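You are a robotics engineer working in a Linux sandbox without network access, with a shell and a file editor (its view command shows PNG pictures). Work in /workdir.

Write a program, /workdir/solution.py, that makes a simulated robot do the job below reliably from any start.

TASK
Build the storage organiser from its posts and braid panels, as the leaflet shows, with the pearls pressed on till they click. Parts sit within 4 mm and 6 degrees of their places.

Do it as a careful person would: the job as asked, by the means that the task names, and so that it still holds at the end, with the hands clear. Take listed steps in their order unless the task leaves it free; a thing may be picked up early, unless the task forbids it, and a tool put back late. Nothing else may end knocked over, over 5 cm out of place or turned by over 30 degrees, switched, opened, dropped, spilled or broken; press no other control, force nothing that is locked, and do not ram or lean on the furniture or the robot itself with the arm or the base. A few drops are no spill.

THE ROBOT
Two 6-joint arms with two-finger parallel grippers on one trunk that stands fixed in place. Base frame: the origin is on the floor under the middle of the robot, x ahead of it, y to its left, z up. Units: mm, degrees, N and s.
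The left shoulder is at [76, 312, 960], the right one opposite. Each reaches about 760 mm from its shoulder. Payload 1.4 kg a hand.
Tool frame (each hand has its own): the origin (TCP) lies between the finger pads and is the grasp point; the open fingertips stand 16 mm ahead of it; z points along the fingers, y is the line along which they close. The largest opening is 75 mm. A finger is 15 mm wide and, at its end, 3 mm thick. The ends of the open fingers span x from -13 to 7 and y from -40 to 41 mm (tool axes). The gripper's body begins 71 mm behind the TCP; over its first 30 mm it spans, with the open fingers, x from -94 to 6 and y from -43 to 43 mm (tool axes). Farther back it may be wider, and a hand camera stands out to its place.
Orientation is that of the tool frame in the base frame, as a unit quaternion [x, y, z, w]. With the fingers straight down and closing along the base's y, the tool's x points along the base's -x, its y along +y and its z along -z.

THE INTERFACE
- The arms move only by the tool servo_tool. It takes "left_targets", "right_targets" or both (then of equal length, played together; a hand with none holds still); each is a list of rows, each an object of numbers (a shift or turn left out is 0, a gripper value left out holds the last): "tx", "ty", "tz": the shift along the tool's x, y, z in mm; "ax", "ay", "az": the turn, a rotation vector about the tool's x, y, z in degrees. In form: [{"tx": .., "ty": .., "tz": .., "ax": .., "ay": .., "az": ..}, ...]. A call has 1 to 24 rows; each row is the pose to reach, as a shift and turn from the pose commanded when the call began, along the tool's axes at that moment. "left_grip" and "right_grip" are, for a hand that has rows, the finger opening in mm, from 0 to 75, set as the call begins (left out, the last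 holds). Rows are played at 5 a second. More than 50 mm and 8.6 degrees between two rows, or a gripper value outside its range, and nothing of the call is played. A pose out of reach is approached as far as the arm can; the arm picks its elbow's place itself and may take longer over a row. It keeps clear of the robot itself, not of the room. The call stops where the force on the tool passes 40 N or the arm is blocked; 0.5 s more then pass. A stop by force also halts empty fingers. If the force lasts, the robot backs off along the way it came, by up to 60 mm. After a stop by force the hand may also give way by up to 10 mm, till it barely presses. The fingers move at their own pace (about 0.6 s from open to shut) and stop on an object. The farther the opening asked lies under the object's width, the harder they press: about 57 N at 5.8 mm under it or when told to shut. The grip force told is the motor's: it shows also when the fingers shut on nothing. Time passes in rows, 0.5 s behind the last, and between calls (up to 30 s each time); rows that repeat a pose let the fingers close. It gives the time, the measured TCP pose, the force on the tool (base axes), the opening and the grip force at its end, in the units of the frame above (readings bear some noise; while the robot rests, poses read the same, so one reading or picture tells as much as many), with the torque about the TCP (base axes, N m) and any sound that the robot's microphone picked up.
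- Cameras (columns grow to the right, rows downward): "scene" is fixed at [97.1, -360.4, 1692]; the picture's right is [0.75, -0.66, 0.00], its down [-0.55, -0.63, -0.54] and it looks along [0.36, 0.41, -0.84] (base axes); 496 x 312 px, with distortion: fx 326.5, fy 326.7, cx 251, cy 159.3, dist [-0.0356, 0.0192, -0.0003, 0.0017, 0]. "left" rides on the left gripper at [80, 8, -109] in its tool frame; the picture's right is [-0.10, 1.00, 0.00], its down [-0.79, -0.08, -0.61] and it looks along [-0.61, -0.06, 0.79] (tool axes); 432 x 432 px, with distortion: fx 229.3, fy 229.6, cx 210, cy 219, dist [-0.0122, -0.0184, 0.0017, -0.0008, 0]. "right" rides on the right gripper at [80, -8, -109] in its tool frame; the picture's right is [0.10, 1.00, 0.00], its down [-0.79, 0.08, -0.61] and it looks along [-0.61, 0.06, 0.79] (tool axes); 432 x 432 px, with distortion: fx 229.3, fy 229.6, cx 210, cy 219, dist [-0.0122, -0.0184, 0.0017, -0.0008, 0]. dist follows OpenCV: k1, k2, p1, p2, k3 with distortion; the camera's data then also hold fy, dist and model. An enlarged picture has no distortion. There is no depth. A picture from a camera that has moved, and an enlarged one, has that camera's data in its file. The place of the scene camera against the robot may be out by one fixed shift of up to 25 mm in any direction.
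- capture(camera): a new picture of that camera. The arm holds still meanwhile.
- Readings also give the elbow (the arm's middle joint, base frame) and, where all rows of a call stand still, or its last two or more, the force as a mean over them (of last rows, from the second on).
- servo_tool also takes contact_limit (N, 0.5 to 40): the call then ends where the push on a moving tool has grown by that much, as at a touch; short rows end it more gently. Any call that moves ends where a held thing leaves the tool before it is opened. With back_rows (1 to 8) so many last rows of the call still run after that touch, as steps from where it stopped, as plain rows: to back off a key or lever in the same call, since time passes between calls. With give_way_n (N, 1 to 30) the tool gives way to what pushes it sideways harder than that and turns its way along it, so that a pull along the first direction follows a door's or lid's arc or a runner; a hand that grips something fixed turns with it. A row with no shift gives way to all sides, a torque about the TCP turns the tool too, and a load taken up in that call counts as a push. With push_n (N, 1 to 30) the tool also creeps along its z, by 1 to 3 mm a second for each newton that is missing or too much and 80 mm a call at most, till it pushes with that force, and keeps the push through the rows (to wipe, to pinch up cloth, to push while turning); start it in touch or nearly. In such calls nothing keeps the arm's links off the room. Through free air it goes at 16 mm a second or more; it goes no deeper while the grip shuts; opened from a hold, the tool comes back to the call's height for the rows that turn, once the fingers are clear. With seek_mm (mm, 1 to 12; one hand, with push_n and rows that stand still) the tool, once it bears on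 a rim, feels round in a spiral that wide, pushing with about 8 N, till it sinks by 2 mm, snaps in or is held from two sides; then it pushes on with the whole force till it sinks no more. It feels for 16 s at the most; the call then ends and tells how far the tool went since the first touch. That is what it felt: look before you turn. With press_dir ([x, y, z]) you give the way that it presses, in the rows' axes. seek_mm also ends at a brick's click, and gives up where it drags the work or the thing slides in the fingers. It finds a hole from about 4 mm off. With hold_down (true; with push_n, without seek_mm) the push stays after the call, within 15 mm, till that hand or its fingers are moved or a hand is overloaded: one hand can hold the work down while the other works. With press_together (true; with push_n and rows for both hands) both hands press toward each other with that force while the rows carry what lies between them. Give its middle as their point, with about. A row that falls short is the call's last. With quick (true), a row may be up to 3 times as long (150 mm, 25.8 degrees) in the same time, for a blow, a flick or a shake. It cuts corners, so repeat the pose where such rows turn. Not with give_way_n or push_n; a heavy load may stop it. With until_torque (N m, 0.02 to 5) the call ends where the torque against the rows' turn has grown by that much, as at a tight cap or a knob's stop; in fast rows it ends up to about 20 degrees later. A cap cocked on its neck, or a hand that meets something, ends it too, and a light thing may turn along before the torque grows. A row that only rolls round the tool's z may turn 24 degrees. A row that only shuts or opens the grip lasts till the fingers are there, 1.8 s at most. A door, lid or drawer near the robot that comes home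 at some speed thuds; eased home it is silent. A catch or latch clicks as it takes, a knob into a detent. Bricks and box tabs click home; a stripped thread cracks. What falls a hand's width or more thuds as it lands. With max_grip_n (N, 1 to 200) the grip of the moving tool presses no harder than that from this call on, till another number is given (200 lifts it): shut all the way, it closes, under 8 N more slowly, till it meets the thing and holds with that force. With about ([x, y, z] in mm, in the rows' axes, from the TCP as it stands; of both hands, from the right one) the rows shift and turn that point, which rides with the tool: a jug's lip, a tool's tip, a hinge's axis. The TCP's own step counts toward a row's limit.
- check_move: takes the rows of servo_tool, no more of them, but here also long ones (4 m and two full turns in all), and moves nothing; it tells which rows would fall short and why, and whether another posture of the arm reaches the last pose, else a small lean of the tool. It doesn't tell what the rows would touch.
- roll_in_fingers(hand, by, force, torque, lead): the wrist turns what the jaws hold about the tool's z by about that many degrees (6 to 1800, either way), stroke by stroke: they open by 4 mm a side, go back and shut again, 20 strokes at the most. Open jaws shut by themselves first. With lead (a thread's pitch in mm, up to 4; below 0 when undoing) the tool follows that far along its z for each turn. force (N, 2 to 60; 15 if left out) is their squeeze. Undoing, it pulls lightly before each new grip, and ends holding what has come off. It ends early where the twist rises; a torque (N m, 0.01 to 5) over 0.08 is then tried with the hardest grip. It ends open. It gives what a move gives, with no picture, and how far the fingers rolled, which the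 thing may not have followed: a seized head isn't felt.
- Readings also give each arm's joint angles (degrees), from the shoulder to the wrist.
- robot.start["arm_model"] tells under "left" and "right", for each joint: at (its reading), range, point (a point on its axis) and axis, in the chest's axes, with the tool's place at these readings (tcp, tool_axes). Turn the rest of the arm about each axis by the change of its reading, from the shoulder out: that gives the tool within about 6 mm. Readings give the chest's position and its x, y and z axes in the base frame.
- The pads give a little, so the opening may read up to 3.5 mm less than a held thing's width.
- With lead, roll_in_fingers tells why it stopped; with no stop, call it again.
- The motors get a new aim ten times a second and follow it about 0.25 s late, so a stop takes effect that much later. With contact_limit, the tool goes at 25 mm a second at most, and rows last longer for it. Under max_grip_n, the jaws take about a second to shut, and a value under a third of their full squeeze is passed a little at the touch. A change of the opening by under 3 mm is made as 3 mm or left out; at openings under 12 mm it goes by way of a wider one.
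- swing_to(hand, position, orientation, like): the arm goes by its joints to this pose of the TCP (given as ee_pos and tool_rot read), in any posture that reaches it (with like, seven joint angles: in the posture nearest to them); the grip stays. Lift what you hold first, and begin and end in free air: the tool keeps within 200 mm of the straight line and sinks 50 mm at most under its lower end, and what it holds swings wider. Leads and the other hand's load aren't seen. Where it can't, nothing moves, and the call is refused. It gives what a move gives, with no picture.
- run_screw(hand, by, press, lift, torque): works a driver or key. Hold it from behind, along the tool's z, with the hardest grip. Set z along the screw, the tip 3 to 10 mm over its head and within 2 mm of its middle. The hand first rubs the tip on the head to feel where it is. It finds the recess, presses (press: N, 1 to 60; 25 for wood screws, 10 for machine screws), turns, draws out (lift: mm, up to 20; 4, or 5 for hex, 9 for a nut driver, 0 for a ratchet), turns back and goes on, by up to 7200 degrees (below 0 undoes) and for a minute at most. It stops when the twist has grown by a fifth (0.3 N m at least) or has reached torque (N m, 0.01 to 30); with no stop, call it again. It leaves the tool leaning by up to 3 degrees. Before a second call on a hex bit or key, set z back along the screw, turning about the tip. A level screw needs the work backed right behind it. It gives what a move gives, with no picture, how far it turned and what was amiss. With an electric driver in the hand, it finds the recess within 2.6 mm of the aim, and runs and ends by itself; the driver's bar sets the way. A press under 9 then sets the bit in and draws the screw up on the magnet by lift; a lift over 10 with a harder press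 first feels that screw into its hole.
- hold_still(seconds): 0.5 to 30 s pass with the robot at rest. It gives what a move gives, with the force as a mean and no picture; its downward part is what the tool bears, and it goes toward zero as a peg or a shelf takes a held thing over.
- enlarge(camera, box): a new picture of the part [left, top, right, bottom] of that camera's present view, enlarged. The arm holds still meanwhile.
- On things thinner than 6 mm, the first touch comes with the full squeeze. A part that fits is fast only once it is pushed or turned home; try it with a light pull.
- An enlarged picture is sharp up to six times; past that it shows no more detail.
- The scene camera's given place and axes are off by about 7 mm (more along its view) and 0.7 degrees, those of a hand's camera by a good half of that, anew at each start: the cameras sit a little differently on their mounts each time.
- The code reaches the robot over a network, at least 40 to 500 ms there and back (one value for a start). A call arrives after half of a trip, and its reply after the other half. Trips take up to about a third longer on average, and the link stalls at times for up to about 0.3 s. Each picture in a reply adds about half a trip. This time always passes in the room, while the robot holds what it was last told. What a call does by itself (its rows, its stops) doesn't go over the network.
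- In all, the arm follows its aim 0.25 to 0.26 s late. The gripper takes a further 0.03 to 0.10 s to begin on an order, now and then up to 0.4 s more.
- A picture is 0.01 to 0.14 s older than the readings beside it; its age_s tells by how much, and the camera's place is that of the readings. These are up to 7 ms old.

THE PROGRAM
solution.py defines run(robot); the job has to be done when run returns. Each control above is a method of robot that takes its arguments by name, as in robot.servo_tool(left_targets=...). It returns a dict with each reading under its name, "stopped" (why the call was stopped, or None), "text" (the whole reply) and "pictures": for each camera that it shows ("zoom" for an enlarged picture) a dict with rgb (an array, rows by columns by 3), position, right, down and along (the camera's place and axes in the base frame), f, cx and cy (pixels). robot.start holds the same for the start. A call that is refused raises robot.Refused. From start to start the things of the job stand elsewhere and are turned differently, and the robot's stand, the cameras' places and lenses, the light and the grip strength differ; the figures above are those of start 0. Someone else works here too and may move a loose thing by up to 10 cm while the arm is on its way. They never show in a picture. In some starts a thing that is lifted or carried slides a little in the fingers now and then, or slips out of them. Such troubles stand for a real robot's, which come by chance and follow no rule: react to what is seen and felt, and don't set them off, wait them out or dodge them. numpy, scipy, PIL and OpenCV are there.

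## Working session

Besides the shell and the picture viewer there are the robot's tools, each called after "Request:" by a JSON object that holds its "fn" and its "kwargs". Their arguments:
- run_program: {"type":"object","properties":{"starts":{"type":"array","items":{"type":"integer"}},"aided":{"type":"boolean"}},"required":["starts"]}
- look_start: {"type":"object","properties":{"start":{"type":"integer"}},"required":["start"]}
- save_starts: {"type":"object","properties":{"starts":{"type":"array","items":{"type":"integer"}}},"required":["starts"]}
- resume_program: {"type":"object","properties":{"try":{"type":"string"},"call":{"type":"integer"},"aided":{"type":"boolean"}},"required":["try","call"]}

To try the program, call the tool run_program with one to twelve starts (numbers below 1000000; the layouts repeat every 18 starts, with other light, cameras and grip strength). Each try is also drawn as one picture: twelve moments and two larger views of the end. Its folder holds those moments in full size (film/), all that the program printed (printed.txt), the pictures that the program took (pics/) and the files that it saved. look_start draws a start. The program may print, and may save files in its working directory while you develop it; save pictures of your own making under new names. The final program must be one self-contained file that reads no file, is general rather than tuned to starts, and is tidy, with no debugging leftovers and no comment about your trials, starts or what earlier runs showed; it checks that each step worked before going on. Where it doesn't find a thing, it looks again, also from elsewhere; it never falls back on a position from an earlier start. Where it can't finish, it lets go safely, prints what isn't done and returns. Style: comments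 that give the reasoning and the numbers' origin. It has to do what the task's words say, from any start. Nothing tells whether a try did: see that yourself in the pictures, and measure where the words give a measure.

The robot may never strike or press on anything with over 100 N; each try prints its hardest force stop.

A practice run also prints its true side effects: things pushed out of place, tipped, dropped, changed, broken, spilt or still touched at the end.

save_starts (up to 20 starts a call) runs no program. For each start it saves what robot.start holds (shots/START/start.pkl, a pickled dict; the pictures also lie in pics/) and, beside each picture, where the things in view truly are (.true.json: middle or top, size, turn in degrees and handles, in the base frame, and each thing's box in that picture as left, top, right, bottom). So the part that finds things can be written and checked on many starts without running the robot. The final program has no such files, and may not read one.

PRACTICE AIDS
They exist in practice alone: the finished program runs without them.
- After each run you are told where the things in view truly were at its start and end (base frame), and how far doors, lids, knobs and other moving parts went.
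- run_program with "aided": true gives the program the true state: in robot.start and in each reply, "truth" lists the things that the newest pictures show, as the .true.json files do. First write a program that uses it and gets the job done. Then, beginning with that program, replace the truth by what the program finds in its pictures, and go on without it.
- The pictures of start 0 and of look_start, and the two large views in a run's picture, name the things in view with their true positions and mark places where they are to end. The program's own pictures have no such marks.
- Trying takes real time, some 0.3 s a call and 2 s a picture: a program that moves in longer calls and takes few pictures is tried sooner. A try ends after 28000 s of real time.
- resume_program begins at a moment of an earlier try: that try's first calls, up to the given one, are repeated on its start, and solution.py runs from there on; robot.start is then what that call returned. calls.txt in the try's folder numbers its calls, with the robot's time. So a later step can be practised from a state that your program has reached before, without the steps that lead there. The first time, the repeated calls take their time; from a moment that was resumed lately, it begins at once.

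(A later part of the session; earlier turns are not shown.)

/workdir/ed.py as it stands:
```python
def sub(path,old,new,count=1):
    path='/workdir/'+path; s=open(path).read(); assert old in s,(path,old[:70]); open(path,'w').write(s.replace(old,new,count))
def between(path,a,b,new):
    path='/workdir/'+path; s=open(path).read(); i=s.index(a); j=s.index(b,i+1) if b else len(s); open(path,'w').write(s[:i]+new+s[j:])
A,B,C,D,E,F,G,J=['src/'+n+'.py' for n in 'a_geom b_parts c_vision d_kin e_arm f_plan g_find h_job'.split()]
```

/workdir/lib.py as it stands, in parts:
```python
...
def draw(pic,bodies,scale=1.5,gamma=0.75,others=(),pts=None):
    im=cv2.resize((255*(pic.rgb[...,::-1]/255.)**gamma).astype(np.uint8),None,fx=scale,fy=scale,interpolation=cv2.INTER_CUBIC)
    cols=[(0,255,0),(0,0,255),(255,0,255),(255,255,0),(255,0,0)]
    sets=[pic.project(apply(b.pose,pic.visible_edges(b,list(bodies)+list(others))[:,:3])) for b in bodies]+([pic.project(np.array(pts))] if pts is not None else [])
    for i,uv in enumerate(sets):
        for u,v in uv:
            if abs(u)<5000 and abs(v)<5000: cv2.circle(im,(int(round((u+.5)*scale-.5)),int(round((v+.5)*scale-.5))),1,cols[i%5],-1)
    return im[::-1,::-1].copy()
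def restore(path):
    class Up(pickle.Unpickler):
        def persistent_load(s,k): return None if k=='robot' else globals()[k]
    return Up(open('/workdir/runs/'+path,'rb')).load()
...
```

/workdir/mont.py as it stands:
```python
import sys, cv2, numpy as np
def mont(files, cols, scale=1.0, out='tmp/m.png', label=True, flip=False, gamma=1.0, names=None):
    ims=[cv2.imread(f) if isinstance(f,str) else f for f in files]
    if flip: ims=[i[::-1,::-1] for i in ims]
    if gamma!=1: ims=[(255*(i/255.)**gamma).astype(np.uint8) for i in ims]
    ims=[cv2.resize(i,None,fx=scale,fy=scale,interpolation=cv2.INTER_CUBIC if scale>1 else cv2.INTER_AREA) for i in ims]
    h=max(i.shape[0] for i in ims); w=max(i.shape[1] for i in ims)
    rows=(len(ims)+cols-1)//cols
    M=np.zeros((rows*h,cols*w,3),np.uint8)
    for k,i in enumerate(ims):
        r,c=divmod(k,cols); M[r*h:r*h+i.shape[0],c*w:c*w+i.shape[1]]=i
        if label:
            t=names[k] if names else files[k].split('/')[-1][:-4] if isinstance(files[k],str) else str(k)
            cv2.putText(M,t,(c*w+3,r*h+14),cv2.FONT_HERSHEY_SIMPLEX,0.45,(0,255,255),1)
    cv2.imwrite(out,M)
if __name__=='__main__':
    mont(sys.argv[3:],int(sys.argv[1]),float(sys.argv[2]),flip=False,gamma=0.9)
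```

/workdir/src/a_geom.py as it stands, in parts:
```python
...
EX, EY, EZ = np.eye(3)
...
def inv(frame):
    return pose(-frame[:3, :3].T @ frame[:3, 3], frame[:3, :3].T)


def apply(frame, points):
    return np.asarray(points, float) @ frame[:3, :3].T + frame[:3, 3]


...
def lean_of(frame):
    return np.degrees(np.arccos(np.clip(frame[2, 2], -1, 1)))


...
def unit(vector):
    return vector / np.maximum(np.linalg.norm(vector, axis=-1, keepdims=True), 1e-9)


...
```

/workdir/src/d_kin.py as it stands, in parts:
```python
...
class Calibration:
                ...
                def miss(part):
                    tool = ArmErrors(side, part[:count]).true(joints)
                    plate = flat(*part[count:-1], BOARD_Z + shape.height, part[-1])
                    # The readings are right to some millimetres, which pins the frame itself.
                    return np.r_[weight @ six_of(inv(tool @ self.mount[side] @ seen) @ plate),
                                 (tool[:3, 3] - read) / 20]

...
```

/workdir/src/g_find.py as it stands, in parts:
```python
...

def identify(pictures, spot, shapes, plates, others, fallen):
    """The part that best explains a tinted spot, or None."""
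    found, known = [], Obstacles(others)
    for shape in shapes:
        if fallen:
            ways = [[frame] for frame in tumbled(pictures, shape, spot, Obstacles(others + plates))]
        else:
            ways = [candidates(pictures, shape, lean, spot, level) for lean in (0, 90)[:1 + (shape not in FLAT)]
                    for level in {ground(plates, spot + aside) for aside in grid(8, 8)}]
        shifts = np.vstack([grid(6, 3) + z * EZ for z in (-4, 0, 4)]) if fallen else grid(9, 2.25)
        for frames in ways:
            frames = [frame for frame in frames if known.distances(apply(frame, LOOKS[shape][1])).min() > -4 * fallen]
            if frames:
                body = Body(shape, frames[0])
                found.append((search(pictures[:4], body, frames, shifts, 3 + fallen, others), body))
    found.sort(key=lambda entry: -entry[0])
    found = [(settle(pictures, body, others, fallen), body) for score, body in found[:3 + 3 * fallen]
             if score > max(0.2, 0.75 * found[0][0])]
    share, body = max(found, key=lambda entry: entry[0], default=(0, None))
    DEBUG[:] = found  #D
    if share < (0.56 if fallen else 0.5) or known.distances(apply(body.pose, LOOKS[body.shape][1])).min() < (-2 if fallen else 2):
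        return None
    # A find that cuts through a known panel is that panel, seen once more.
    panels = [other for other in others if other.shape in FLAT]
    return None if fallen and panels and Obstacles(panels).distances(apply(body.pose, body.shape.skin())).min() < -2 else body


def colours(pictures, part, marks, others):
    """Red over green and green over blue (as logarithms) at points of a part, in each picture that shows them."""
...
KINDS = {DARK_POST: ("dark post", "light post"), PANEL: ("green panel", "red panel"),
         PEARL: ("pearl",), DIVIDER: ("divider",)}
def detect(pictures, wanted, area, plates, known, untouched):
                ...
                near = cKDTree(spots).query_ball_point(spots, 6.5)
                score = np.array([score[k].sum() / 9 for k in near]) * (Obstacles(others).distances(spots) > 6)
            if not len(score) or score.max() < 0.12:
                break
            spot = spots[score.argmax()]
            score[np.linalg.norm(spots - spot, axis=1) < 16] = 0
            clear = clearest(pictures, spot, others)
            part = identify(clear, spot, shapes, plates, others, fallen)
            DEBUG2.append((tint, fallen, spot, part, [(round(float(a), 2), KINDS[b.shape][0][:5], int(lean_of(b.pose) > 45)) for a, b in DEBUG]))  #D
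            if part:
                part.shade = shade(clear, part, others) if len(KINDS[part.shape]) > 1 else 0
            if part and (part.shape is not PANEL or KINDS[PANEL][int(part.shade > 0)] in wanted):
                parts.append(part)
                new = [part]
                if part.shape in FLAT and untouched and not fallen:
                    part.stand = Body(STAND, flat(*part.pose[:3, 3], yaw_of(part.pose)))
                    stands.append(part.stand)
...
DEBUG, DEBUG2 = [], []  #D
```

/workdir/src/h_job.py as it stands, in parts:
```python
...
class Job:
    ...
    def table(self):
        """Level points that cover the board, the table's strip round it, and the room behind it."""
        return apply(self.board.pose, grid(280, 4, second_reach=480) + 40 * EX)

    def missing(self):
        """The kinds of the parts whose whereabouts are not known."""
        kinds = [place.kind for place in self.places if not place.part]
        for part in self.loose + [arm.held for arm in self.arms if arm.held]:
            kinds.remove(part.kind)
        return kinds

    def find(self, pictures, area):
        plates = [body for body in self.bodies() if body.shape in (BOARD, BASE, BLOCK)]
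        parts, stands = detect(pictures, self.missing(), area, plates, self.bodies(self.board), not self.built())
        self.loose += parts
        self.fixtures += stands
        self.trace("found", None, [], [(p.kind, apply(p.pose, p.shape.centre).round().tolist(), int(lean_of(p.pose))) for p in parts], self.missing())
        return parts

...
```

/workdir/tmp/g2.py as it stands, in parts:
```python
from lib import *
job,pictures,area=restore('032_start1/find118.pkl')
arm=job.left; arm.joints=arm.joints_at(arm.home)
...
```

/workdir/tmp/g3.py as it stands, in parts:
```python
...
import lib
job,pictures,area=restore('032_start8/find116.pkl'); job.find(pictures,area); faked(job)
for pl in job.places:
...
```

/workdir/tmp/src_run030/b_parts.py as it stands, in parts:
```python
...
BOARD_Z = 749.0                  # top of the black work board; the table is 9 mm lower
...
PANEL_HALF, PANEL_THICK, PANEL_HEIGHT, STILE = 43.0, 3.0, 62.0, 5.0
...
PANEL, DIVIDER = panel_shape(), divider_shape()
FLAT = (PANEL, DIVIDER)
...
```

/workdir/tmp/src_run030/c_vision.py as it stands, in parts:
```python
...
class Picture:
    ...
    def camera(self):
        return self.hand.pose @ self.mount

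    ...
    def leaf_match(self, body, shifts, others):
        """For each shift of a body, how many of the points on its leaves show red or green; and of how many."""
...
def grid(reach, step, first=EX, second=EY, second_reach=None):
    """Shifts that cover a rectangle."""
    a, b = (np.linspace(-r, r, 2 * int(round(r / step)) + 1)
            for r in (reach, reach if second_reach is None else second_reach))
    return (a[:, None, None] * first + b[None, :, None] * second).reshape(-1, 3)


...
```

```bash
cd /workdir; cut -c1-150 tmp/o2.txt | grep -v "^ " | head -10; grep -c . tmp/o2.txt; for s in 0 8 14; do echo "== $s"; grep -v "saved\|on purpose\|found \[\] \[\]" runs/033_start$s/log.txt | tail -n +2 | cut -c1-150; done
```

```text
1 [-42.5   1.6 -18.   -0.1   0.3  -0. ] [250.6 -88.8 -19.4  -2.7  30.   13.6] 3
3 [-47.1   1.  -16.8  -0.1   0.1  -0.1] [198.3  23.9 -18.4  -1.9  29.9   4.1] 3
4 [-42.5   1.4 -17.8  -0.1   0.3   0. ] [222.7   7.7 -19.   -3.2  29.9  11.7] 4
7 [-42.4   0.9 -17.9  -0.1   0.3   0. ] [236.8   8.1 -17.8  -0.2  30.   -1.2] 4
8 [-42.2   1.1 -17.7  -0.1   0.3   0. ] [212.3  70.4 -19.2  -0.1  30.    0. ] 5
9 [-42.2   1.7 -18.   -0.1   0.3   0.1] [ 252.6 -127.3  -18.4   -3.4   29.9   10.8] 3
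13 [-42.6   0.8 -18.   -0.1   0.3   0.1] [221.1 148.9 -19.7   3.7  29.8  -9.4] 6
15 [-42.1   1.  -17.8  -0.1   0.3   0. ] [244.9  51.5 -16.4  -0.7  30.   -2.7] 3
32
== 0
   90 PLAN red panel [ 387. -335.  780.] 0 right fake cost 2 tilt 24 skew 0 [-56.  69.] 6
   94 refind 0.81 178 [-1.5  2.1 -2.6 -0.3  0.7 -0.2]
   97 took red panel 5.5 [ 1.2  1.   1.  -0.1  0.2 -0. ]
   DROP 100 red panel [429.5 -39.7 867.1] -26.02
   103 LOST red panel [412.2 -29.6 908.6]
   116 find base 0.8 518 [ 0.2  0.1 -0.   0.   0.  -0.1]
   116 found [('red panel', [450.0, -69.0, 766.0], 90)] []
   116 PLAN red panel [450. -69. 766.] 90 right hand_over cost 130 tilt 17 skew 0 [430. -50.] 62.0
   118 refind 0.79 133 [-1.1  1.1 -0.8  0.3  0.3  1.1]
   121 took red panel 61.0 [ 1.8  0.  -0.9  0.2  0.5  0.4]
   127 offer [-0.3 -0.5  1.5  0.   0.2 -0.4]
   130 meet [ 1.   0.8  0.5 -0.1  0.5 -0.4]
   131 passed 61.0 5.5 [-0.4 -0.4  0.1  0.1 -0.1  0. ]
   139 held
   DROP 141 red panel [400.4 -10.9 852.2] -14.87
   144 LOST red panel [380.6  -0.1 899.6]
   157 find base 0.95 517 [-0.1  0.7 -0.   0.   0.   0. ]
   157 found [('red panel', [389.0, -47.0, 758.0], 84)] []
   157 PLAN divider [ 582. -334.  803.] 0 right fake cost 28 tilt 25 skew 16 [-106.   19.] 6
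   160 refind 0.75 198 [-1.2 -3.5  1.1 -0.3  0.5 -0.8]
   163 eased 6.2 [ -9.2   0.2 -18.1  -0.   -0.2   0.5] None
   165 took divider 5.5 [ 0.1 -0.5  1.9  0.1  0.   0.2]
   DROP 166 divider [ 584.5 -337.2  777.1] 33.56
   184 find base 0.94 545 [-0.3 -1.3  0.  -0.   0.  -0. ]
   184 rethink 35 fake
   189 held
   DROP 191 divider [360.9  -0.4 868.3] -21.73
   194 LOST divider [369.3 -32.7 955.1]
   206 find base 0.96 561 [-0.   1.4 -0.   0.   0.   0.1]
   206 found [('divider', [315.0, 58.0, 753.0], 90)] []
   206 PLAN green panel [ 452. -334.  780.] 1 right fake cost 4 tilt 32 skew 0 [-106.  119.] 6
   208 refind 0.83 192 [-5.4  4.8 -1.  -0.5  4.2 -0.1]
   211 took green panel 5.5 [ 1.7  1.4  0.3 -0.2 -0.   0.1]
   DROP 213 green panel [370.7 -99.  869.1] -34.33
   216 LOST green panel [352.6 -79.  908.2]
   228 find base 0.97 553 [ 0.2 -0.7 -0.   0.   0.  -0. ]
   228 found [('green panel', [389.0, -129.0, 760.0], 89)] []
   228 PLAN green panel [ 389. -129.  760.] 89 right hand_over cost 119 tilt 28 skew 0 [430. -50.] 62.0
   230 refind 0.39 59 [ 0.8 -3.1  6.4  0.3  0.   0.1]
   231 refind 0.3 50 [-0.5  1.9 18.1  8.2  1.4  0.2]
   231 TROUBLE the green panel is not where it was
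   244 find base 0.94 521 [-0.4 -0.2  0.   0.   0.   0.1]
   244 gone green panel [ 389.2 -129.   759.6]
   244 found [('green panel', [381.0, -222.0, 753.0], 89)] []
   244 PLAN green panel [ 381. -222.  753.] 89 right hand_over cost 133 tilt 25 skew 8 [430. -50.] 62.0
   246 refind 0.86 146 [-1.2 -0.5 -1.4  0.2  0.2  0.3]
   250 took green panel 60.8 [ 0.4  0.   1.4  0.   0.1 -0.2]
   256 offer [ 0.7  1.3  0.1 -0.3  0.2 -0. ]
   259 meet [ 0.8  2.4  1.1 -0.3  0.2 -0. ]
   260 passed 60.8 5.5 [-0.3 -0.9 -0.2  0.1  0.   0.1]
   269 held
   DROP 271 green panel [ 371.2 -199.   869.2] 34.43
   274 LOST green panel [ 393.  -173.3  908.2]
   288 found [('green panel', [379.0, -183.0, 752.0], 90)] []
   288 PLAN green panel [ 379. -183.  752.] 90 right hand_over cost 122 tilt 18 skew 0 [430. -50.] 62.0
   291 refind 0.81 122 [-0.5 -0.9  1.1  0.2 -0.6  0.6]
   294 took green panel 60.7 [ 0.5  0.4  0.7 -0.1  0.1 -0.1]
   302 offer [ 0.3 -0.5  0.4 -0.3 -0.  -0. ]
   305 meet [ 1.1 -0.1  1.  -0.1 -0.3 -0.1]
   306 passed 60.7 5.5 [-0.   2.2  0.  -0.3  0.1 -0.1]
   312 set [ 2.2 -0.1  1.3 -0.   0.6 -0.1] [-0.2 -0.4  3.9]
== 8
   90 PLAN red panel [ 386. -287.  780.] 1 right fake cost 5 tilt 25 skew 0 [-55.  21.] 6
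   94 refind 0.72 150 [-2.1  1.  -1.3 -0.2  1.  -0.1]
   97 took red panel 5.4 [-0.8  1.2  1.7 -0.1  0.1  0.1]
   DROP 100 red panel [468.4 -77.2 868.9] -17.49
   103 LOST red panel [463.3 -63.6 913.6]
   115 find base 0.94 563 [-0.4 -0.3 -0.   0.  -0.   0. ]
   115 found [('red panel', [490.0, -90.0, 766.0], 89)] []
   115 PLAN red panel [490. -90. 766.] 89 right hand_over cost 133 tilt 26 skew 0 [430. -50.] 62.0
   118 refind 0.75 100 [ 0.5  0.1  0.4  0.8 -0.1  0.1]
   121 took red panel 60.9 [ 0.7 -1.  -1.2 -0.1  0.3 -0.3]
   127 offer [ 0.3  0.7  1.3  0.1  0.2 -0.4]
   130 meet [ 1.  -0.7 -0.3 -0.   0.3 -0.3]
   131 passed 60.9 5.4 [ 0.2  0.3  0.3  0.2  0.1 -1.4]
   139 held
   DROP 141 red panel [359.7  48.6 868.9] 20.87
  ! 142 servo_tool ['heard: thud']
   144 LOST red panel [346.5  71.8 915.2]
   159 find base 0.98 545 [ 0.5  0.1  0.  -0.   0.   0. ]
   159 found [('red panel', [342.0, 62.0, 751.0], 89)] []
   159 PLAN divider [ 581. -287.  802.] 0 right fake cost 28 tilt 19 skew 14 [-105.  -29.] 6
   162 refind 0.65 149 [-1.9 -2.3  1.1 -0.   0.4  0.9]
   165 eased 5.8 [ -6.4  -2.1 -20.2  -0.2   0.1   0.2] None
   167 took divider 5.1 [ 0.9  0.6 -0.3 -0.1 -0.1  0.2]
   DROP 170 divider [ 370.3 -152.9  869.5] 20.19
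   173 LOST divider [ 397.2 -170.1  959.1]
   186 found [('divider', [485.0, -268.0, 793.0], 91)] []
   186 PLAN divider [ 485. -268.  793.] 91 right fake cost 35 tilt 58 skew 0 [-105.  -29.] 6
   190 refind 0.75 152 [-6.5  0.2  7.2 -0.4 -0.4  0.3]
   192 took divider 0.0 [ 1.  -0.3 -3.1  0.1  0.1  1.2]
   194 TROUBLE the fingers did not get the divider
   208 gone divider [ 479.3 -275.2  790.2]
   208 found [('divider', [503.0, -274.0, 761.0], 90)] []
   208 PLAN divider [ 503. -274.  761.] 90 right fake cost 77 tilt 50 skew 0 [-105.  -29.] 6
   212 refind 0.81 108 [-2.9 -1.6  5.6 -0.1 -0.1  1.5]
   214 took divider 0.0 [-0.4 -2.1 -0.9  0.5 -0.3 -0. ]
   216 TROUBLE the fingers did not get the divider
   230 PLAN divider [ 511. -271.  747.] 86 right fake cost 88 tilt 46 skew 0 [-105.  -29.] 6
   234 refind 0.84 99 [-3.1  1.9 -1.5 -0.1 -0.3  1.3]
   236 took divider 0.0 [ 5.4 -6.1 -5.3  1.2  0.9  1.2]
   238 TROUBLE the fingers did not get the divider
   252 PLAN divider [ 512. -264.  746.] 82 right fake cost 92 tilt 33 skew 0 [-105.  -29.] 6
   256 refind 0.64 56 [ 8.4 -5.6 -4.2  0.1 -0.1  0.3]
  ! 257 servo_tool ['stopped in row 7 (right hand): the force on the tool passed its limit at 50 N (the readings are from after the stop); the command
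   257 TROUBLE the right arm did not get there: stopped in row 7 (right hand): the force on the tool passed its limit at 50 N (the readings are from a
   272 gone red panel [ 516.7 -286.   780.4]
   272 gone divider [ 522.4 -261.2  743.6]
   272 found [('red panel', [510.0, -290.0, 768.0], 89), ('divider', [539.0, -183.0, 811.0], 64)] []
   272 PLAN divider [ 539. -183.  811.] 64 right fake cost 5 tilt 51 skew 0 [-105.  -29.] 6
   275 refind 0.52 100 [-8.6 -6.2 -8.8 -4.8  5.2  3.5]
   276 refind 0.49 98 [ 1.6  3.9 -3.   0.9 -1.2  0.1]
   276 TROUBLE the divider is not where it was
   290 PLAN divider [ 537. -192.  810.] 64 right fake cost 12 tilt 41 skew 0 [-105.  -29.] 6
   292 refind 0.75 147 [ 1.7 -2.6 -3.  -0.4 -0.7  1.9]
   294 took divider 0.0 [ 0.7  0.8  0.3 -0.1  0.1  0.1]
   296 TROUBLE the fingers did not get the divider
   310 gone divider [ 538.7 -192.7  806.2]
   310 found [('divider', [536.0, -146.0, 802.0], 40)] []
== 14
   90 PLAN red panel [ 385. -383.  779.] 0 right fake cost 2 tilt 25 skew 0 [-56. 118.] 6
   94 refind 0.85 175 [-2.5  0.3  0.4 -0.8  0.5 -0.6]
   97 took red panel 5.4 [ 0.3 -1.   0.8 -0.  -0.  -0.2]
   DROP 100 red panel [432.2 -87.6 870.8] -17.52
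   103 LOST red panel [ 435.3 -100.8  916.3]
   115 find base 0.84 505 [-0.5  0.6 -0.   0.  -0.   0.1]
   115 found [('red panel', [430.0, -56.0, 767.0], 90)] []
   115 PLAN red panel [430. -56. 767.] 90 right hand_over cost 109 tilt 38 skew 0 [360.   0.] 62.0
   117 refind 0.79 132 [-2.4  1.6  0.6  0.2 -0.  -0.5]
   120 took red panel 60.8 [ 0.8 -0.9  0.2 -0.1  0.1 -0.1]
   127 offer [ 0.3 -1.4  1.5  0.3 -0.2 -0.1]
   130 meet [-0.6 -2.1  0.8  0.7 -0.2 -0.1]
   131 passed 60.8 5.4 [-0.3  0.7  0.6 -0.5  0.1  0.3]
   141 held
   DROP 143 red panel [392.4  -6.8 853.4] -31.3
   146 LOST red panel [378.7   0.2 899.9]
   158 find base 0.98 572 [ 1.1 -0.2  0.  -0.  -0.  -0. ]
   158 found [('red panel', [379.0, -43.0, 752.0], 89)] []
   158 PLAN divider [ 581. -384.  802.] 0 right fake cost 21 tilt 25 skew 8 [-106.   68.] 6
   161 refind 0.75 172 [ 1.6  2.1  1.3 -0.2  0.4 -0.6]
   164 eased 6.2 [ -8.7   0.4 -20.2  -0.    0.3   0.6] None
   166 took divider 5.4 [-0.6 -0.6  2.5 -0.  -0.2 -0.2]
   DROP 171 divider [359.5 -49.1 868.7] 23.53
  ! 172 servo_tool ['heard: thud']
   174 LOST divider [324.3 -39.9 954.1]
   188 gone red panel [379.  -43.  751.7]
   188 found [('divider', [368.0, -42.0, 758.0], 90)] ['red panel']
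   188 found [] ['red panel']
   201 found [] ['red panel']
   201 found [] ['red panel']
   213 found [] ['red panel']
   213 found [] ['red panel']
   225 found [] ['red panel']
   225 found [('red panel', [489.0, -358.0, 795.0], 76)] []
   238 found [('red panel', [547.0, -263.0, 809.0], 95)] []
STUCK no grasp takes the divider on
```

```bash
cd /workdir && grep -c "17" tmp/o2.txt; grep "^ " tmp/o2.txt | cut -c1-140 | head -24; for s in 1 3; do echo "== $s"; grep -v "saved\|on purpose\|found \[\] \[\]\|find base" runs/033_start$s/log.txt | tail -n +5 | cut -c1-130|head -20; done; cat > tmp/g1.py <<'E'
from lib import *
import sys
rows=[]
for a in sys.argv[1:]:
    job,pictures,area=restore(a)
    rows.append(np.hstack([draw(p,[],0.85) for p in pictures[1::2]]))
cv2.imwrite('tmp/m.png',np.vstack(rows))
E
ls runs/033_start3/find*; timeout 100 python3 tmp/g1.py 033_start8/find186.pkl 033_start0/find228.pkl $(ls runs/033_start3/find*.pkl | head -1 | cut -c6-)
```

```text
11
   17 7 time 18 tries 17 ['pearl?[461, 266, 759]', 'l0.4', 'l0.3', 'p0.0 yaw 155/-114', 'pearl?[459, 387, 760]', 'l0.3', 'd-0.1', 'p0.0 yaw 
   low [0.59, 0.6, 0.64, 0.66] fails []
   MB 223
   17 7 time 27 tries 21 ['p0.0 yaw 151/61', 'l0.2', 'l0.3', 'l0.3', 'pearl?[405, 231, 760]', 'p0.0 yaw -101/169', 'l0.3', 'd0.0', 'd-0.2', 
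   low [0.55, 0.58, 0.59, 0.59] fails [(0.45, 'pearl', 1), (0.41, 'pearl', 1), (0.29, 'pearl', 1)]
   MB 249
   17 7 time 23 tries 17 ['pearl?[439, 517, 759]', 'pearl?[605, 181, 762]', 'p0.0 yaw -122/147', 'd-0.2 yaw 113/22', 'p0.0 yaw -178/92', 'l0
   low [0.57, 0.62, 0.64, 0.64] fails []
   MB 252
   17 7 time 34 tries 33 ['pearl?[359, 224, 760]', 'p0.0 yaw -7/-98', 'l0.2', 'l0.2', 'l0.3', 'p0.0 yaw -117/152', 'pearl?[426, 107, 760]', 
   low [0.51, 0.52, 0.52, 0.53] fails [(0.36, 'green', 0), (0.35, 'green', 0), (0.32, 'green', 0), (0.32, 'dark ', 1)]
   MB 257
   17 7 time 30 tries 17 ['pearl?[390, 439, 759]', 'p0.0 yaw 119/29', 'p0.0 yaw -52/-141', 'l0.4', 'l0.4', 'l0.5', 'd0.0', 'l0.3', 'd-0.1', 
   low [0.57, 0.6, 0.61, 0.62] fails []
   MB 257
   16 7 time 89 tries 38 ['p0.0 yaw -134/135', 'p0.0 yaw 9/-81', 'pearl?[333, 7, 760]', 'l0.2', 'l0.3', 'l0.2', 'l0.2', 'd-0.1 BAD[7.0, -1.0
   low [0.57, 0.59, 0.59, 0.62] fails [(0.49, 'pearl', 1), (0.48, 'pearl', 1), (0.47, 'pearl', 1), (0.47, 'pearl', 1)]
   MB 257
   17 7 time 29 tries 24 ['pearl?[510, 403, 760]', 'p0.0 yaw -55/-145', 'l0.4', 'pearl?[261, 302, 751]', 'd0.0', 'l0.3', 'l0.3', 'l0.3', 'r1
   low [0.55, 0.6, 0.63, 0.63] fails [(0.39, 'pearl', 1)]
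   MB 257
   17 7 time 18 tries 17 ['p0.0 yaw 104/13', 'p0.0 yaw -74/-164', 'p0.0 yaw -9/-98', 'l0.4 BAD[0.0, 61.0, -2.0]', 'l0.4', 'l0.4', 'pearl?[58
   low [0.56, 0.57, 0.58, 0.59] fails []
   MB 257
== 1
   DROP 100 red panel [471.3 -25.3 870.8] 21.23
   103 LOST red panel [474.8 -41.5 913.8]
   115 found [('red panel', [457.0, 1.0, 767.0], 90)] []
   115 PLAN red panel [457.   1. 767.] 90 right hand_over cost 113 tilt 17 skew 0 [430. -50.] 62.0
   118 refind 0.72 123 [0.8 1.4 1.  0.3 0.2 0.3]
   121 took red panel 60.8 [-0.8 -0.   0.8 -0.3  0.  -0.2]
   128 offer [-2.2 -1.2  1.7  0.4 -0.1  0.4]
   131 meet [-0.1 -1.3  1.6  0.1 -0.3 -0. ]
   132 passed 60.8 5.6 [-0.4  2.2  0.3 -0.7  0.   0.2]
   141 held
   DROP 143 red panel [395.8 -12.4 851.2] 22.73
   146 LOST red panel [377.5  -1.3 897.7]
   159 found [('red panel', [405.0, -17.0, 780.0], 0)] []
   159 PLAN divider [ 585. -236.  801.] 0 right fake cost 28 tilt 19 skew 14 [-107.  -79.] 6
   162 refind 0.68 163 [-5.2 -5.6  0.  -0.1  1.  -2.9]
   165 eased 6.2 [ -5.7  -1.9 -19.3  -0.3   0.2  -0. ] None
   167 took divider 5.3 [-0.4  0.5  0.2 -0.2 -0.1 -0.1]
   DROP 169 divider [369.6  -1.2 868.9] -13.44
   172 LOST divider [356.6  15.8 960.3]
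   186 found [('divider', [325.0, 47.0, 754.0], 88)] []
== 3
   DROP 98 red panel [480.   60.1 867.6] -20.5
   101 LOST red panel [464.6  64.4 910.8]
   116 found [] ['red panel']
   116 found [] ['red panel']
   129 found [] ['red panel']
   129 found [] ['red panel']
   141 found [] ['red panel']
   141 found [] ['red panel']
   153 found [] ['red panel']
   153 found [] ['red panel']
   165 found [] ['red panel']
   165 found [('red panel', [507.0, -226.0, 868.0], 92)] []
   177 found [] ['red panel']
   190 found [] ['red panel']
   190 found [] ['red panel']
   202 found [] ['red panel']
   202 found [] ['red panel']
   214 found [] ['red panel']
   214 found [] ['red panel']
   226 found [] ['red panel']
runs/033_start3/find116.pkl
runs/033_start3/find129.pkl
runs/033_start3/find141.pkl
runs/033_start3/find153.pkl
runs/033_start3/find165.pkl
runs/033_start3/find177.pkl
runs/033_start3/find190.pkl
runs/033_start3/find202.pkl
runs/033_start3/find214.pkl
runs/033_start3/find226.pkl
```

View /workdir/tmp/m.png

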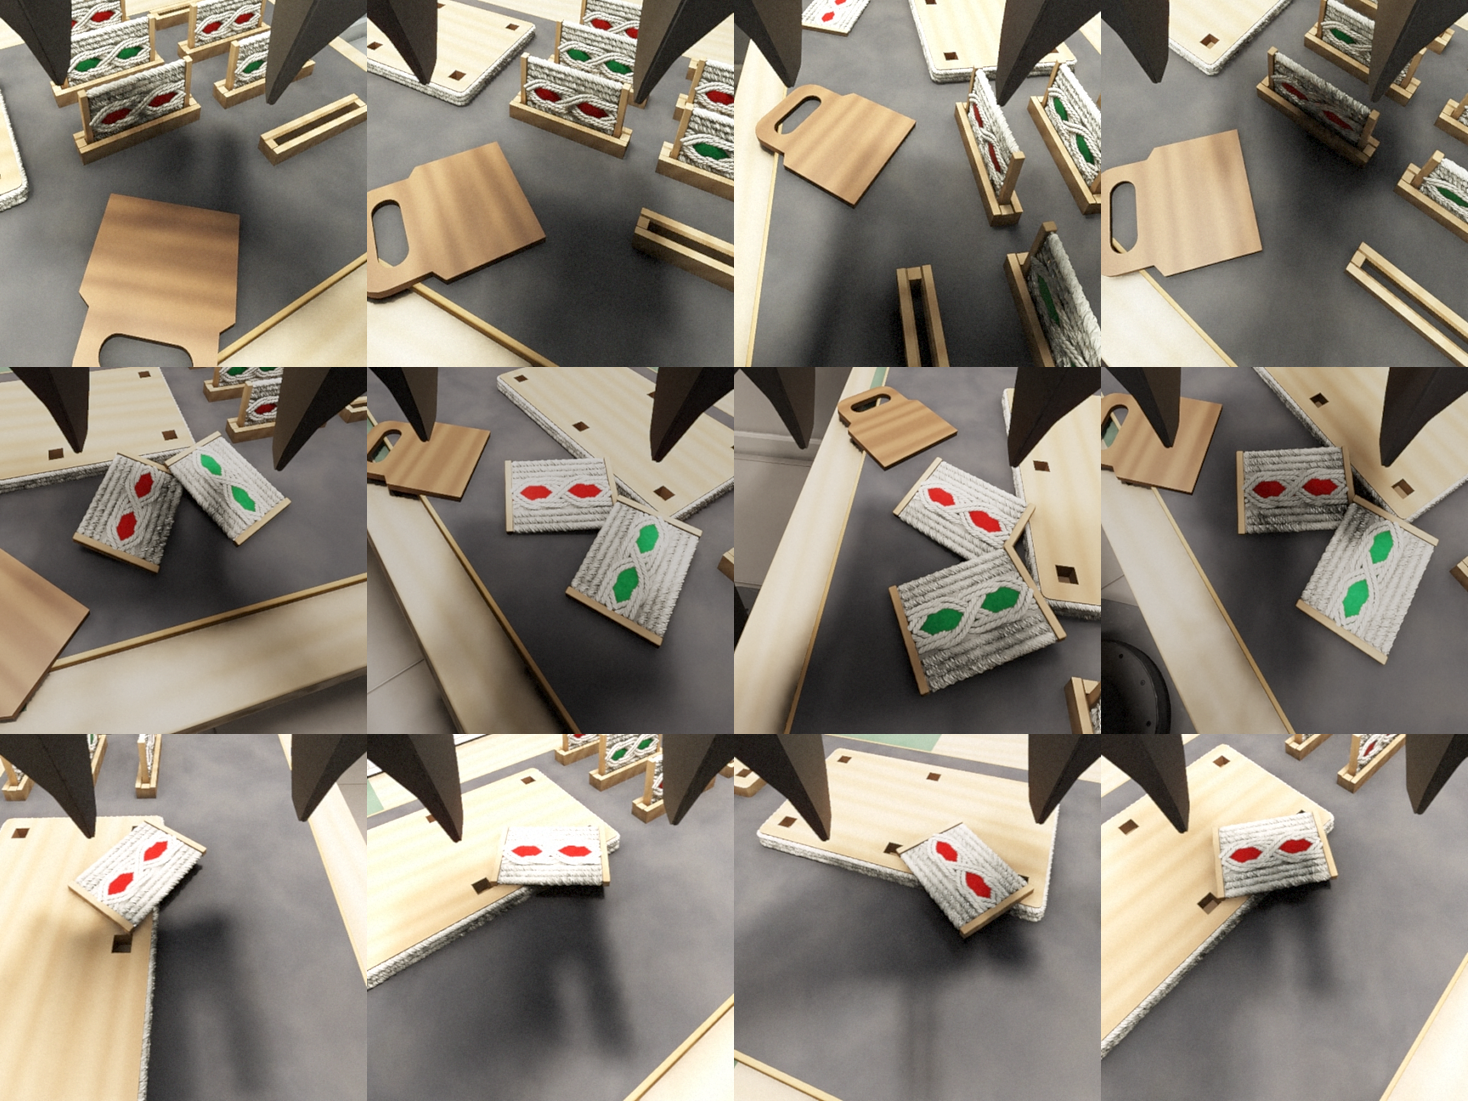

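```bash
cd /workdir && grep -n "PANEL\b\|DIVIDER\|leaves" src/b_parts.py; sed -n '/^def panel_shape/,/^SHAPES/p' src/b_parts.py | head -70; timeout 200 python3 tmp/f1.py -v 033_start3/find116.pkl | head
```

```text
17:DIVIDER_HEIGHT = 108.0
25:        self.solids, self.curved, self.leaves = solids, curved, np.zeros((0, 3))
128:    The rows of rope look alike, so it is the stiles' ends and the two leaves that tell the height.
138:    leaves = []
142:        leaves += [(face * t, y + along, h / 2 + up * above) for along, above in
145:    shape.leaves = np.array(leaves)
158:    handle = [(35, 96), (31.5, 104.5), (23, DIVIDER_HEIGHT)]
180:PANEL, DIVIDER = panel_shape(), divider_shape()
181:FLAT = (PANEL, DIVIDER)
182:SHAPES = {"light post": LIGHT_POST, "dark post": DARK_POST, "red panel": PANEL,
183:          "green panel": PANEL, "divider": DIVIDER, "pearl": PEARL}
def panel_shape():
    """Rope between two wooden stiles; the origin is the middle of the foot, x the face's normal.

    The rows of rope look alike, so it is the stiles' ends and the two leaves that tell the height.
    """
    t, w, h = PANEL_THICK, PANEL_HALF, PANEL_HEIGHT
    segments = [((x, y - 2, z), (x, y + 2, z)) for x in (-t, t) for y in (-20, 20) for z in (0, h)]
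    for outer, inner in ((w, w - STILE), (-w, STILE - w)):
        segments += [((x, y, 0), (x, y, h)) for x in (-t, t) for y in (outer, inner)]
        for z in (0, h):
            corners = np.array([(-t, inner, z), (-t, outer, z), (t, outer, z), (t, inner, z)])
            for a, b in zip(corners, corners[1:]):
                segments += [(a + share * (b - a), b - share * (b - a)) for share in (0, 0.1, 0.25)]
    leaves = []
    for face, y, up in itertools.product((-1, 1), (-LEAF_Y, LEAF_Y), (-1, 1)):
        z = h / 2 + up * LEAF_HALF
        segments += [((face * t, y - half, z), (face * t, y + half, z), face * up) for half in (4, 7)]
        leaves += [(face * t, y + along, h / 2 + up * above) for along, above in
                   [(-9, 1), (9, 1), (-5, 4), (5, 4), (0, 5), (0, 2)]]
    shape = Shape([box(-t, t, -w, w, 0, h)], segments, 4.0)
    shape.leaves = np.array(leaves)
    return shape


def divider_shape():
    """A board of a panel's size with a handle on top."""
    def slab(outline):
        return Solid([(x, y, z) for x in (-PANEL_THICK, PANEL_THICK) for y, z in outline])

    def mirrored(half):
        return half + [(-y, z) for y, z in half[::-1]]

    foot = [(PANEL_HALF, 0), (PANEL_HALF, PANEL_HEIGHT), (35, 68)]
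    handle = [(35, 96), (31.5, 104.5), (23, DIVIDER_HEIGHT)]
    slot = [(15, 78), (22, 81), (25, 88), (22, 95), (15, 98)]
    solids = [slab(mirrored(foot)), slab(mirrored([(35, 68), (35, 78)])), slab(mirrored([(34, 98)] + handle[1:]))]
    solids += [box(-PANEL_THICK, PANEL_THICK, sign * 25, sign * 35, 78, 98) for sign in (-1, 1)]
    segments = [edge for x in (-PANEL_THICK, PANEL_THICK) for outline in (foot + handle, slot)
                for edge in ring([(x, y, z) for y, z in mirrored(outline)])]
    segments += [((-PANEL_THICK, y, z), (PANEL_THICK, y, z)) for y, z in mirrored(foot[:2])]
    return Shape(solids, segments, 4.0)


COLLAR = prism(COLLAR_RADIUS, 0, COLLAR_HEIGHT)
PEARL = Shape([COLLAR, Solid(np.vstack([circle((BALL_Z + BALL_RADIUS * np.sin(a)) * EZ, EZ,
                                               BALL_RADIUS * np.cos(a), 8)[:, :3]
                                        for a in np.radians([-35, 0, 35, 70])]))],
              [], 0, pearl_edges)
LIGHT_POST, DARK_POST = post_shape(True), post_shape(False)
BASE = plate_shape((-PITCH / 2, PITCH / 2), (-PITCH, 0, PITCH), 70.5, 120.5, 16)
BLOCK = plate_shape((-35, 35), (-60, 0, 60), 55, 80, 13)
STAND = block_shape(10, 51.5, 14.5)
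BOARD = Shape([box(-160, 160, -440, 440, TABLE_Z - BOARD_Z, 0)],
              ring([(160 * sx, 440 * sy, 0) for sx, sy in CORNERS]), 12)
LEAFLET = Shape([box(0, 15, -210, 210, 0, 297)], ring([(0, -210, 0), (0, 210, 0), (0, 210, 297), (0, -210, 297)]), 12)
PANEL, DIVIDER = panel_shape(), divider_shape()
FLAT = (PANEL, DIVIDER)
SHAPES = {"light post": LIGHT_POST, "dark post": DARK_POST, "red panel": PANEL,
033_start3/find116.pkl ['red panel'] 24s 28 spots
     0 False [ 617. -111.  757.] [0.63]
     0 False [617. -87. 757.] [0.44]
     0 False [617. -59. 757.] [0.26]
     0 False [ 617. -143.  757.] [0.41]
     1 False [621. -87. 782.] [0.46]
     1 True [549. -79. 796.] [0.49, 0.54, 0.43]
     1 True [ 553. -115.  796.] [0.41, 0.41, 0.43, 0.43, 0.47, 0.47]
     1 True [533. -91. 810.] [0.45, 0.38, 0.4, 0.39, 0.36, 0.35]
     1 True [621. -87. 782.] [0.35, 0.4, 0.35, 0.65, 0.49, 0.38]
```

```bash
cd /workdir && cat > /tmp/e4.py <<'E'
from ed import *
sub(G,'''def identify(pictures''','''def likeness(pictures, part, others):
    """From 0 to 1, how well a flat part's face has its colours: the leaves, or the divider's even wood."""
    good, total = 0, 12
    for picture in pictures:
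        eye = unit(apply(inv(part.pose), picture.camera[:3, 3]))
        if part.shape is PANEL:
            vivid, count = picture.leaf_match(part, np.zeros((1, 3)), others)
            good, total = good + vivid[0], total + count
        elif abs(eye[0]) > 0.25:
            face = colours([picture], part, grid(30, 10, EY, EZ) + (PANEL_THICK * np.sign(eye[0]), 0, 40), others)[1:].sum(1)
            if len(face):
                good, total = good + np.sum((abs(face - np.median(face)) < 0.2) & (face > 0.2)), total + len(face)
    return good / total


def identify(pictures''')
sub(G,'''    DEBUG[:] = found  #D
''','''    DEBUG[:] = [(a, b, likeness(pictures, b, others) if b.shape in FLAT else 1) for a, b in found]  #D
''')
sub(G,'''[(round(float(a), 2), KINDS[b.shape][0][:5], int(lean_of(b.pose) > 45)) for a, b in DEBUG]))  #D''','''[(round(float(a), 2), KINDS[b.shape][0][:5], int(lean_of(b.pose) > 45), round(float(c), 2), apply(b.pose, b.shape.centre).round()) for a, b, c in DEBUG]))  #D''')
E
python3 /tmp/e4.py; cat > tmp/fb.py <<'E'
# benchmark of the fallen-part finder
from lib import *
import sys,time
cv2.setNumThreads(1)
T={'032_start0/find115':(368,-133,753),'032_start1/find118':None,'032_start1/find144':(387,-121,751),'032_start1/find172':None,'032_start1/find190':None,'032_start1/find207':None,
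'032_start3/find116':None,'032_start8/find116':(432,2,767),'032_start14/find115':(363,-16,753),'030_start21/find460':(427,-66,762),
'033_start0/find116':(450,-69,766),'033_start0/find157':(389,-47,758),'033_start0/find206':(315,58,753),'033_start0/find228':(389,-129,760),'033_start0/find244':(381,-222,753),'033_start0/find288':(379,-183,752),
'033_start8/find115':(490,-90,766),'033_start8/find159':(342,62,751),'033_start8/find186':(338,-120,752),'033_start8/find208':(338,-120,752),'033_start14/find115':(430,-56,767),'033_start14/find158':(379,-43,752),
'033_start14/find188':None,'033_start14/find225':None,'033_start14/find238':None,'033_start3/find116':(494,42,768),'033_start3/find165':None,'033_start3/find177':None,'033_start1/find115':(457,1,767),'033_start1/find159':(405,-17,780),'033_start1/find186':(322,49,752)}
names=list(T)[int(sys.argv[1])::2] if sys.argv[1].isdigit() else sys.argv[1:]
for a in names:
    job,pictures,area=restore(a+'.pkl'); t=time.time(); DEBUG2.clear()
    cs=[]
    for p in pictures[1::2]:
        d=p.camera[:3,:3]@np.r_[(np.array(p.rgb.shape[1::-1])/2-p.centre)/p.focal,1]; cs.append(p.camera[:3,3]+d*(BOARD_Z-p.camera[2,3])/d[2])
    centre=np.median(cs,0); dist=np.abs(job.table()-centre).max(1); miss=job.missing()
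    inner=job.find(pictures,job.table()[dist<135]); outer=job.find(pictures,job.table()[(dist>125)&(dist<240)])
    def tag(c): return 'T' if T[a] is not None and np.linalg.norm(c-T[a])<8 else 'F'
    cands=[x for d in DEBUG2 for x in d[4]]
    tr=sorted([(x[0],x[3]) for x in cands if tag(x[4])=='T'])[::-1][:1]; fa=[(x[0],x[3]) for x in cands if tag(x[4])=='F']
    print('%-20s'%a[1:],miss[-1][:5],'%2.0fs'%(time.time()-t),'want' if T[a] else 'none','in',[tag(apply(p.pose,p.shape.centre)) for p in inner],'out',[tag(apply(p.pose,p.shape.centre)) for p in outer],'true',tr,'false',sorted(fa,key=lambda x:-x[0]*x[1])[:2],flush=True)
E
(timeout 560 python3 tmp/fb.py 0 > tmp/o1.txt 2>&1 & timeout 560 python3 tmp/fb.py 1 > tmp/o2.txt 2>&1; wait); sort tmp/o1.txt tmp/o2.txt | cut -c1-170
```

```text
30_start21/find460   green  8s want in ['T'] out [] true [(0.65, 0.8)] false [(0.28, 0.59), (0.3, 0.55)]
32_start0/find115    red p  6s want in ['T'] out [] true [(0.71, 0.8)] false [(0.34, 0.47), (0.28, 0.44)]
32_start1/find118    red p 136s none in [] out [] true [] false [(0.75, 0.59), (0.66, 0.67)]
32_start1/find144    red p  5s want in ['T'] out [] true [(0.73, 0.86)] false [(0.45, 0.68), (0.38, 0.48)]
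32_start1/find172    divid 156s none in ['F', 'F'] out [] true [] false [(0.64, 0.5), (0.64, 0.49)]
32_start1/find190    divid  8s none in ['F'] out [] true [] false [(0.37, 0.0), (0.38, 0.0)]
32_start1/find207    divid  8s none in [] out ['F'] true [] false [(0.31, 0.0), (0.89, 0.0)]
32_start14/find115   red p  7s want in ['T'] out [] true [(0.75, 0.86)] false [(0.35, 0.33), (0.39, 0.21)]
32_start3/find116    red p 136s none in [] out [] true [] false [(0.63, 0.6), (0.7, 0.54)]
32_start8/find116    red p  7s want in ['T'] out [] true [(0.67, 0.86)] false [(0.29, 0.67), (0.29, 0.67)]
33_start0/find116    red p  6s want in ['T'] out [] true [(0.6, 0.79)] false [(0.24, 0.48), (0.24, 0.47)]
33_start0/find157    red p  5s want in ['T'] out [] true [(0.63, 0.89)] false [(0.33, 0.61), (0.31, 0.6)]
33_start0/find206    divid  8s want in ['T'] out [] true [(0.57, 0.95)] false [(0.24, 0.96), (0.24, 0.94)]
33_start0/find228    green  6s want in ['T'] out [] true [(0.71, 0.9)] false [(0.34, 0.61), (0.34, 0.55)]
33_start0/find244    green  7s want in ['T'] out [] true [(0.71, 0.89)] false [(0.31, 0.48), (0.29, 0.5)]
33_start0/find288    green  6s want in ['T'] out [] true [(0.67, 0.82)] false [(0.48, 0.43), (0.28, 0.47)]
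33_start1/find115    red p  6s want in ['T'] out [] true [(0.59, 0.8)] false [(0.26, 0.49), (0.26, 0.37)]
33_start1/find159    red p  1s want in ['T'] out [] true [(0.68, 0.6)] false [(0.65, 0.52)]
33_start1/find186    divid  6s want in ['T'] out [] true [(0.58, 0.92)] false []
33_start14/find115   red p  7s want in ['T'] out [] true [(0.71, 0.88)] false [(0.41, 0.59), (0.3, 0.62)]
33_start14/find158   red p  6s want in ['T'] out [] true [(0.72, 0.85)] false []
33_start14/find188   red p 14s none in [] out [] true [] false [(0.34, 0.21), (0.32, 0.21)]
33_start14/find225   red p 51s none in [] out ['F'] true [] false [(0.64, 0.55), (0.54, 0.63)]
33_start14/find238   red p 36s none in ['F'] out [] true [] false [(0.71, 0.76), (0.7, 0.76)]
33_start3/find116    red p 42s want in [] out [] true [(0.55, 0.75)] false [(0.42, 0.72), (0.44, 0.5)]
33_start3/find165    red p 65s none in [] out ['F'] true [] false [(0.61, 0.49), (0.58, 0.47)]
33_start3/find177    red p 70s none in [] out [] true [] false [(0.47, 0.56), (0.47, 0.54)]
33_start8/find115    red p  4s want in ['T'] out [] true [(0.64, 0.84)] false [(0.3, 0.53), (0.32, 0.43)]
33_start8/find159    red p  6s want in ['T'] out [] true [(0.71, 0.86)] false [(0.34, 0.39), (0.31, 0.32)]
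33_start8/find186    divid 48s want in ['F'] out [] true [] false [(0.5, 0.44), (0.52, 0.42)]
33_start8/find208    divid  6s want in ['F'] out [] true [] false [(0.53, 0.56), (0.57, 0.46)]
```

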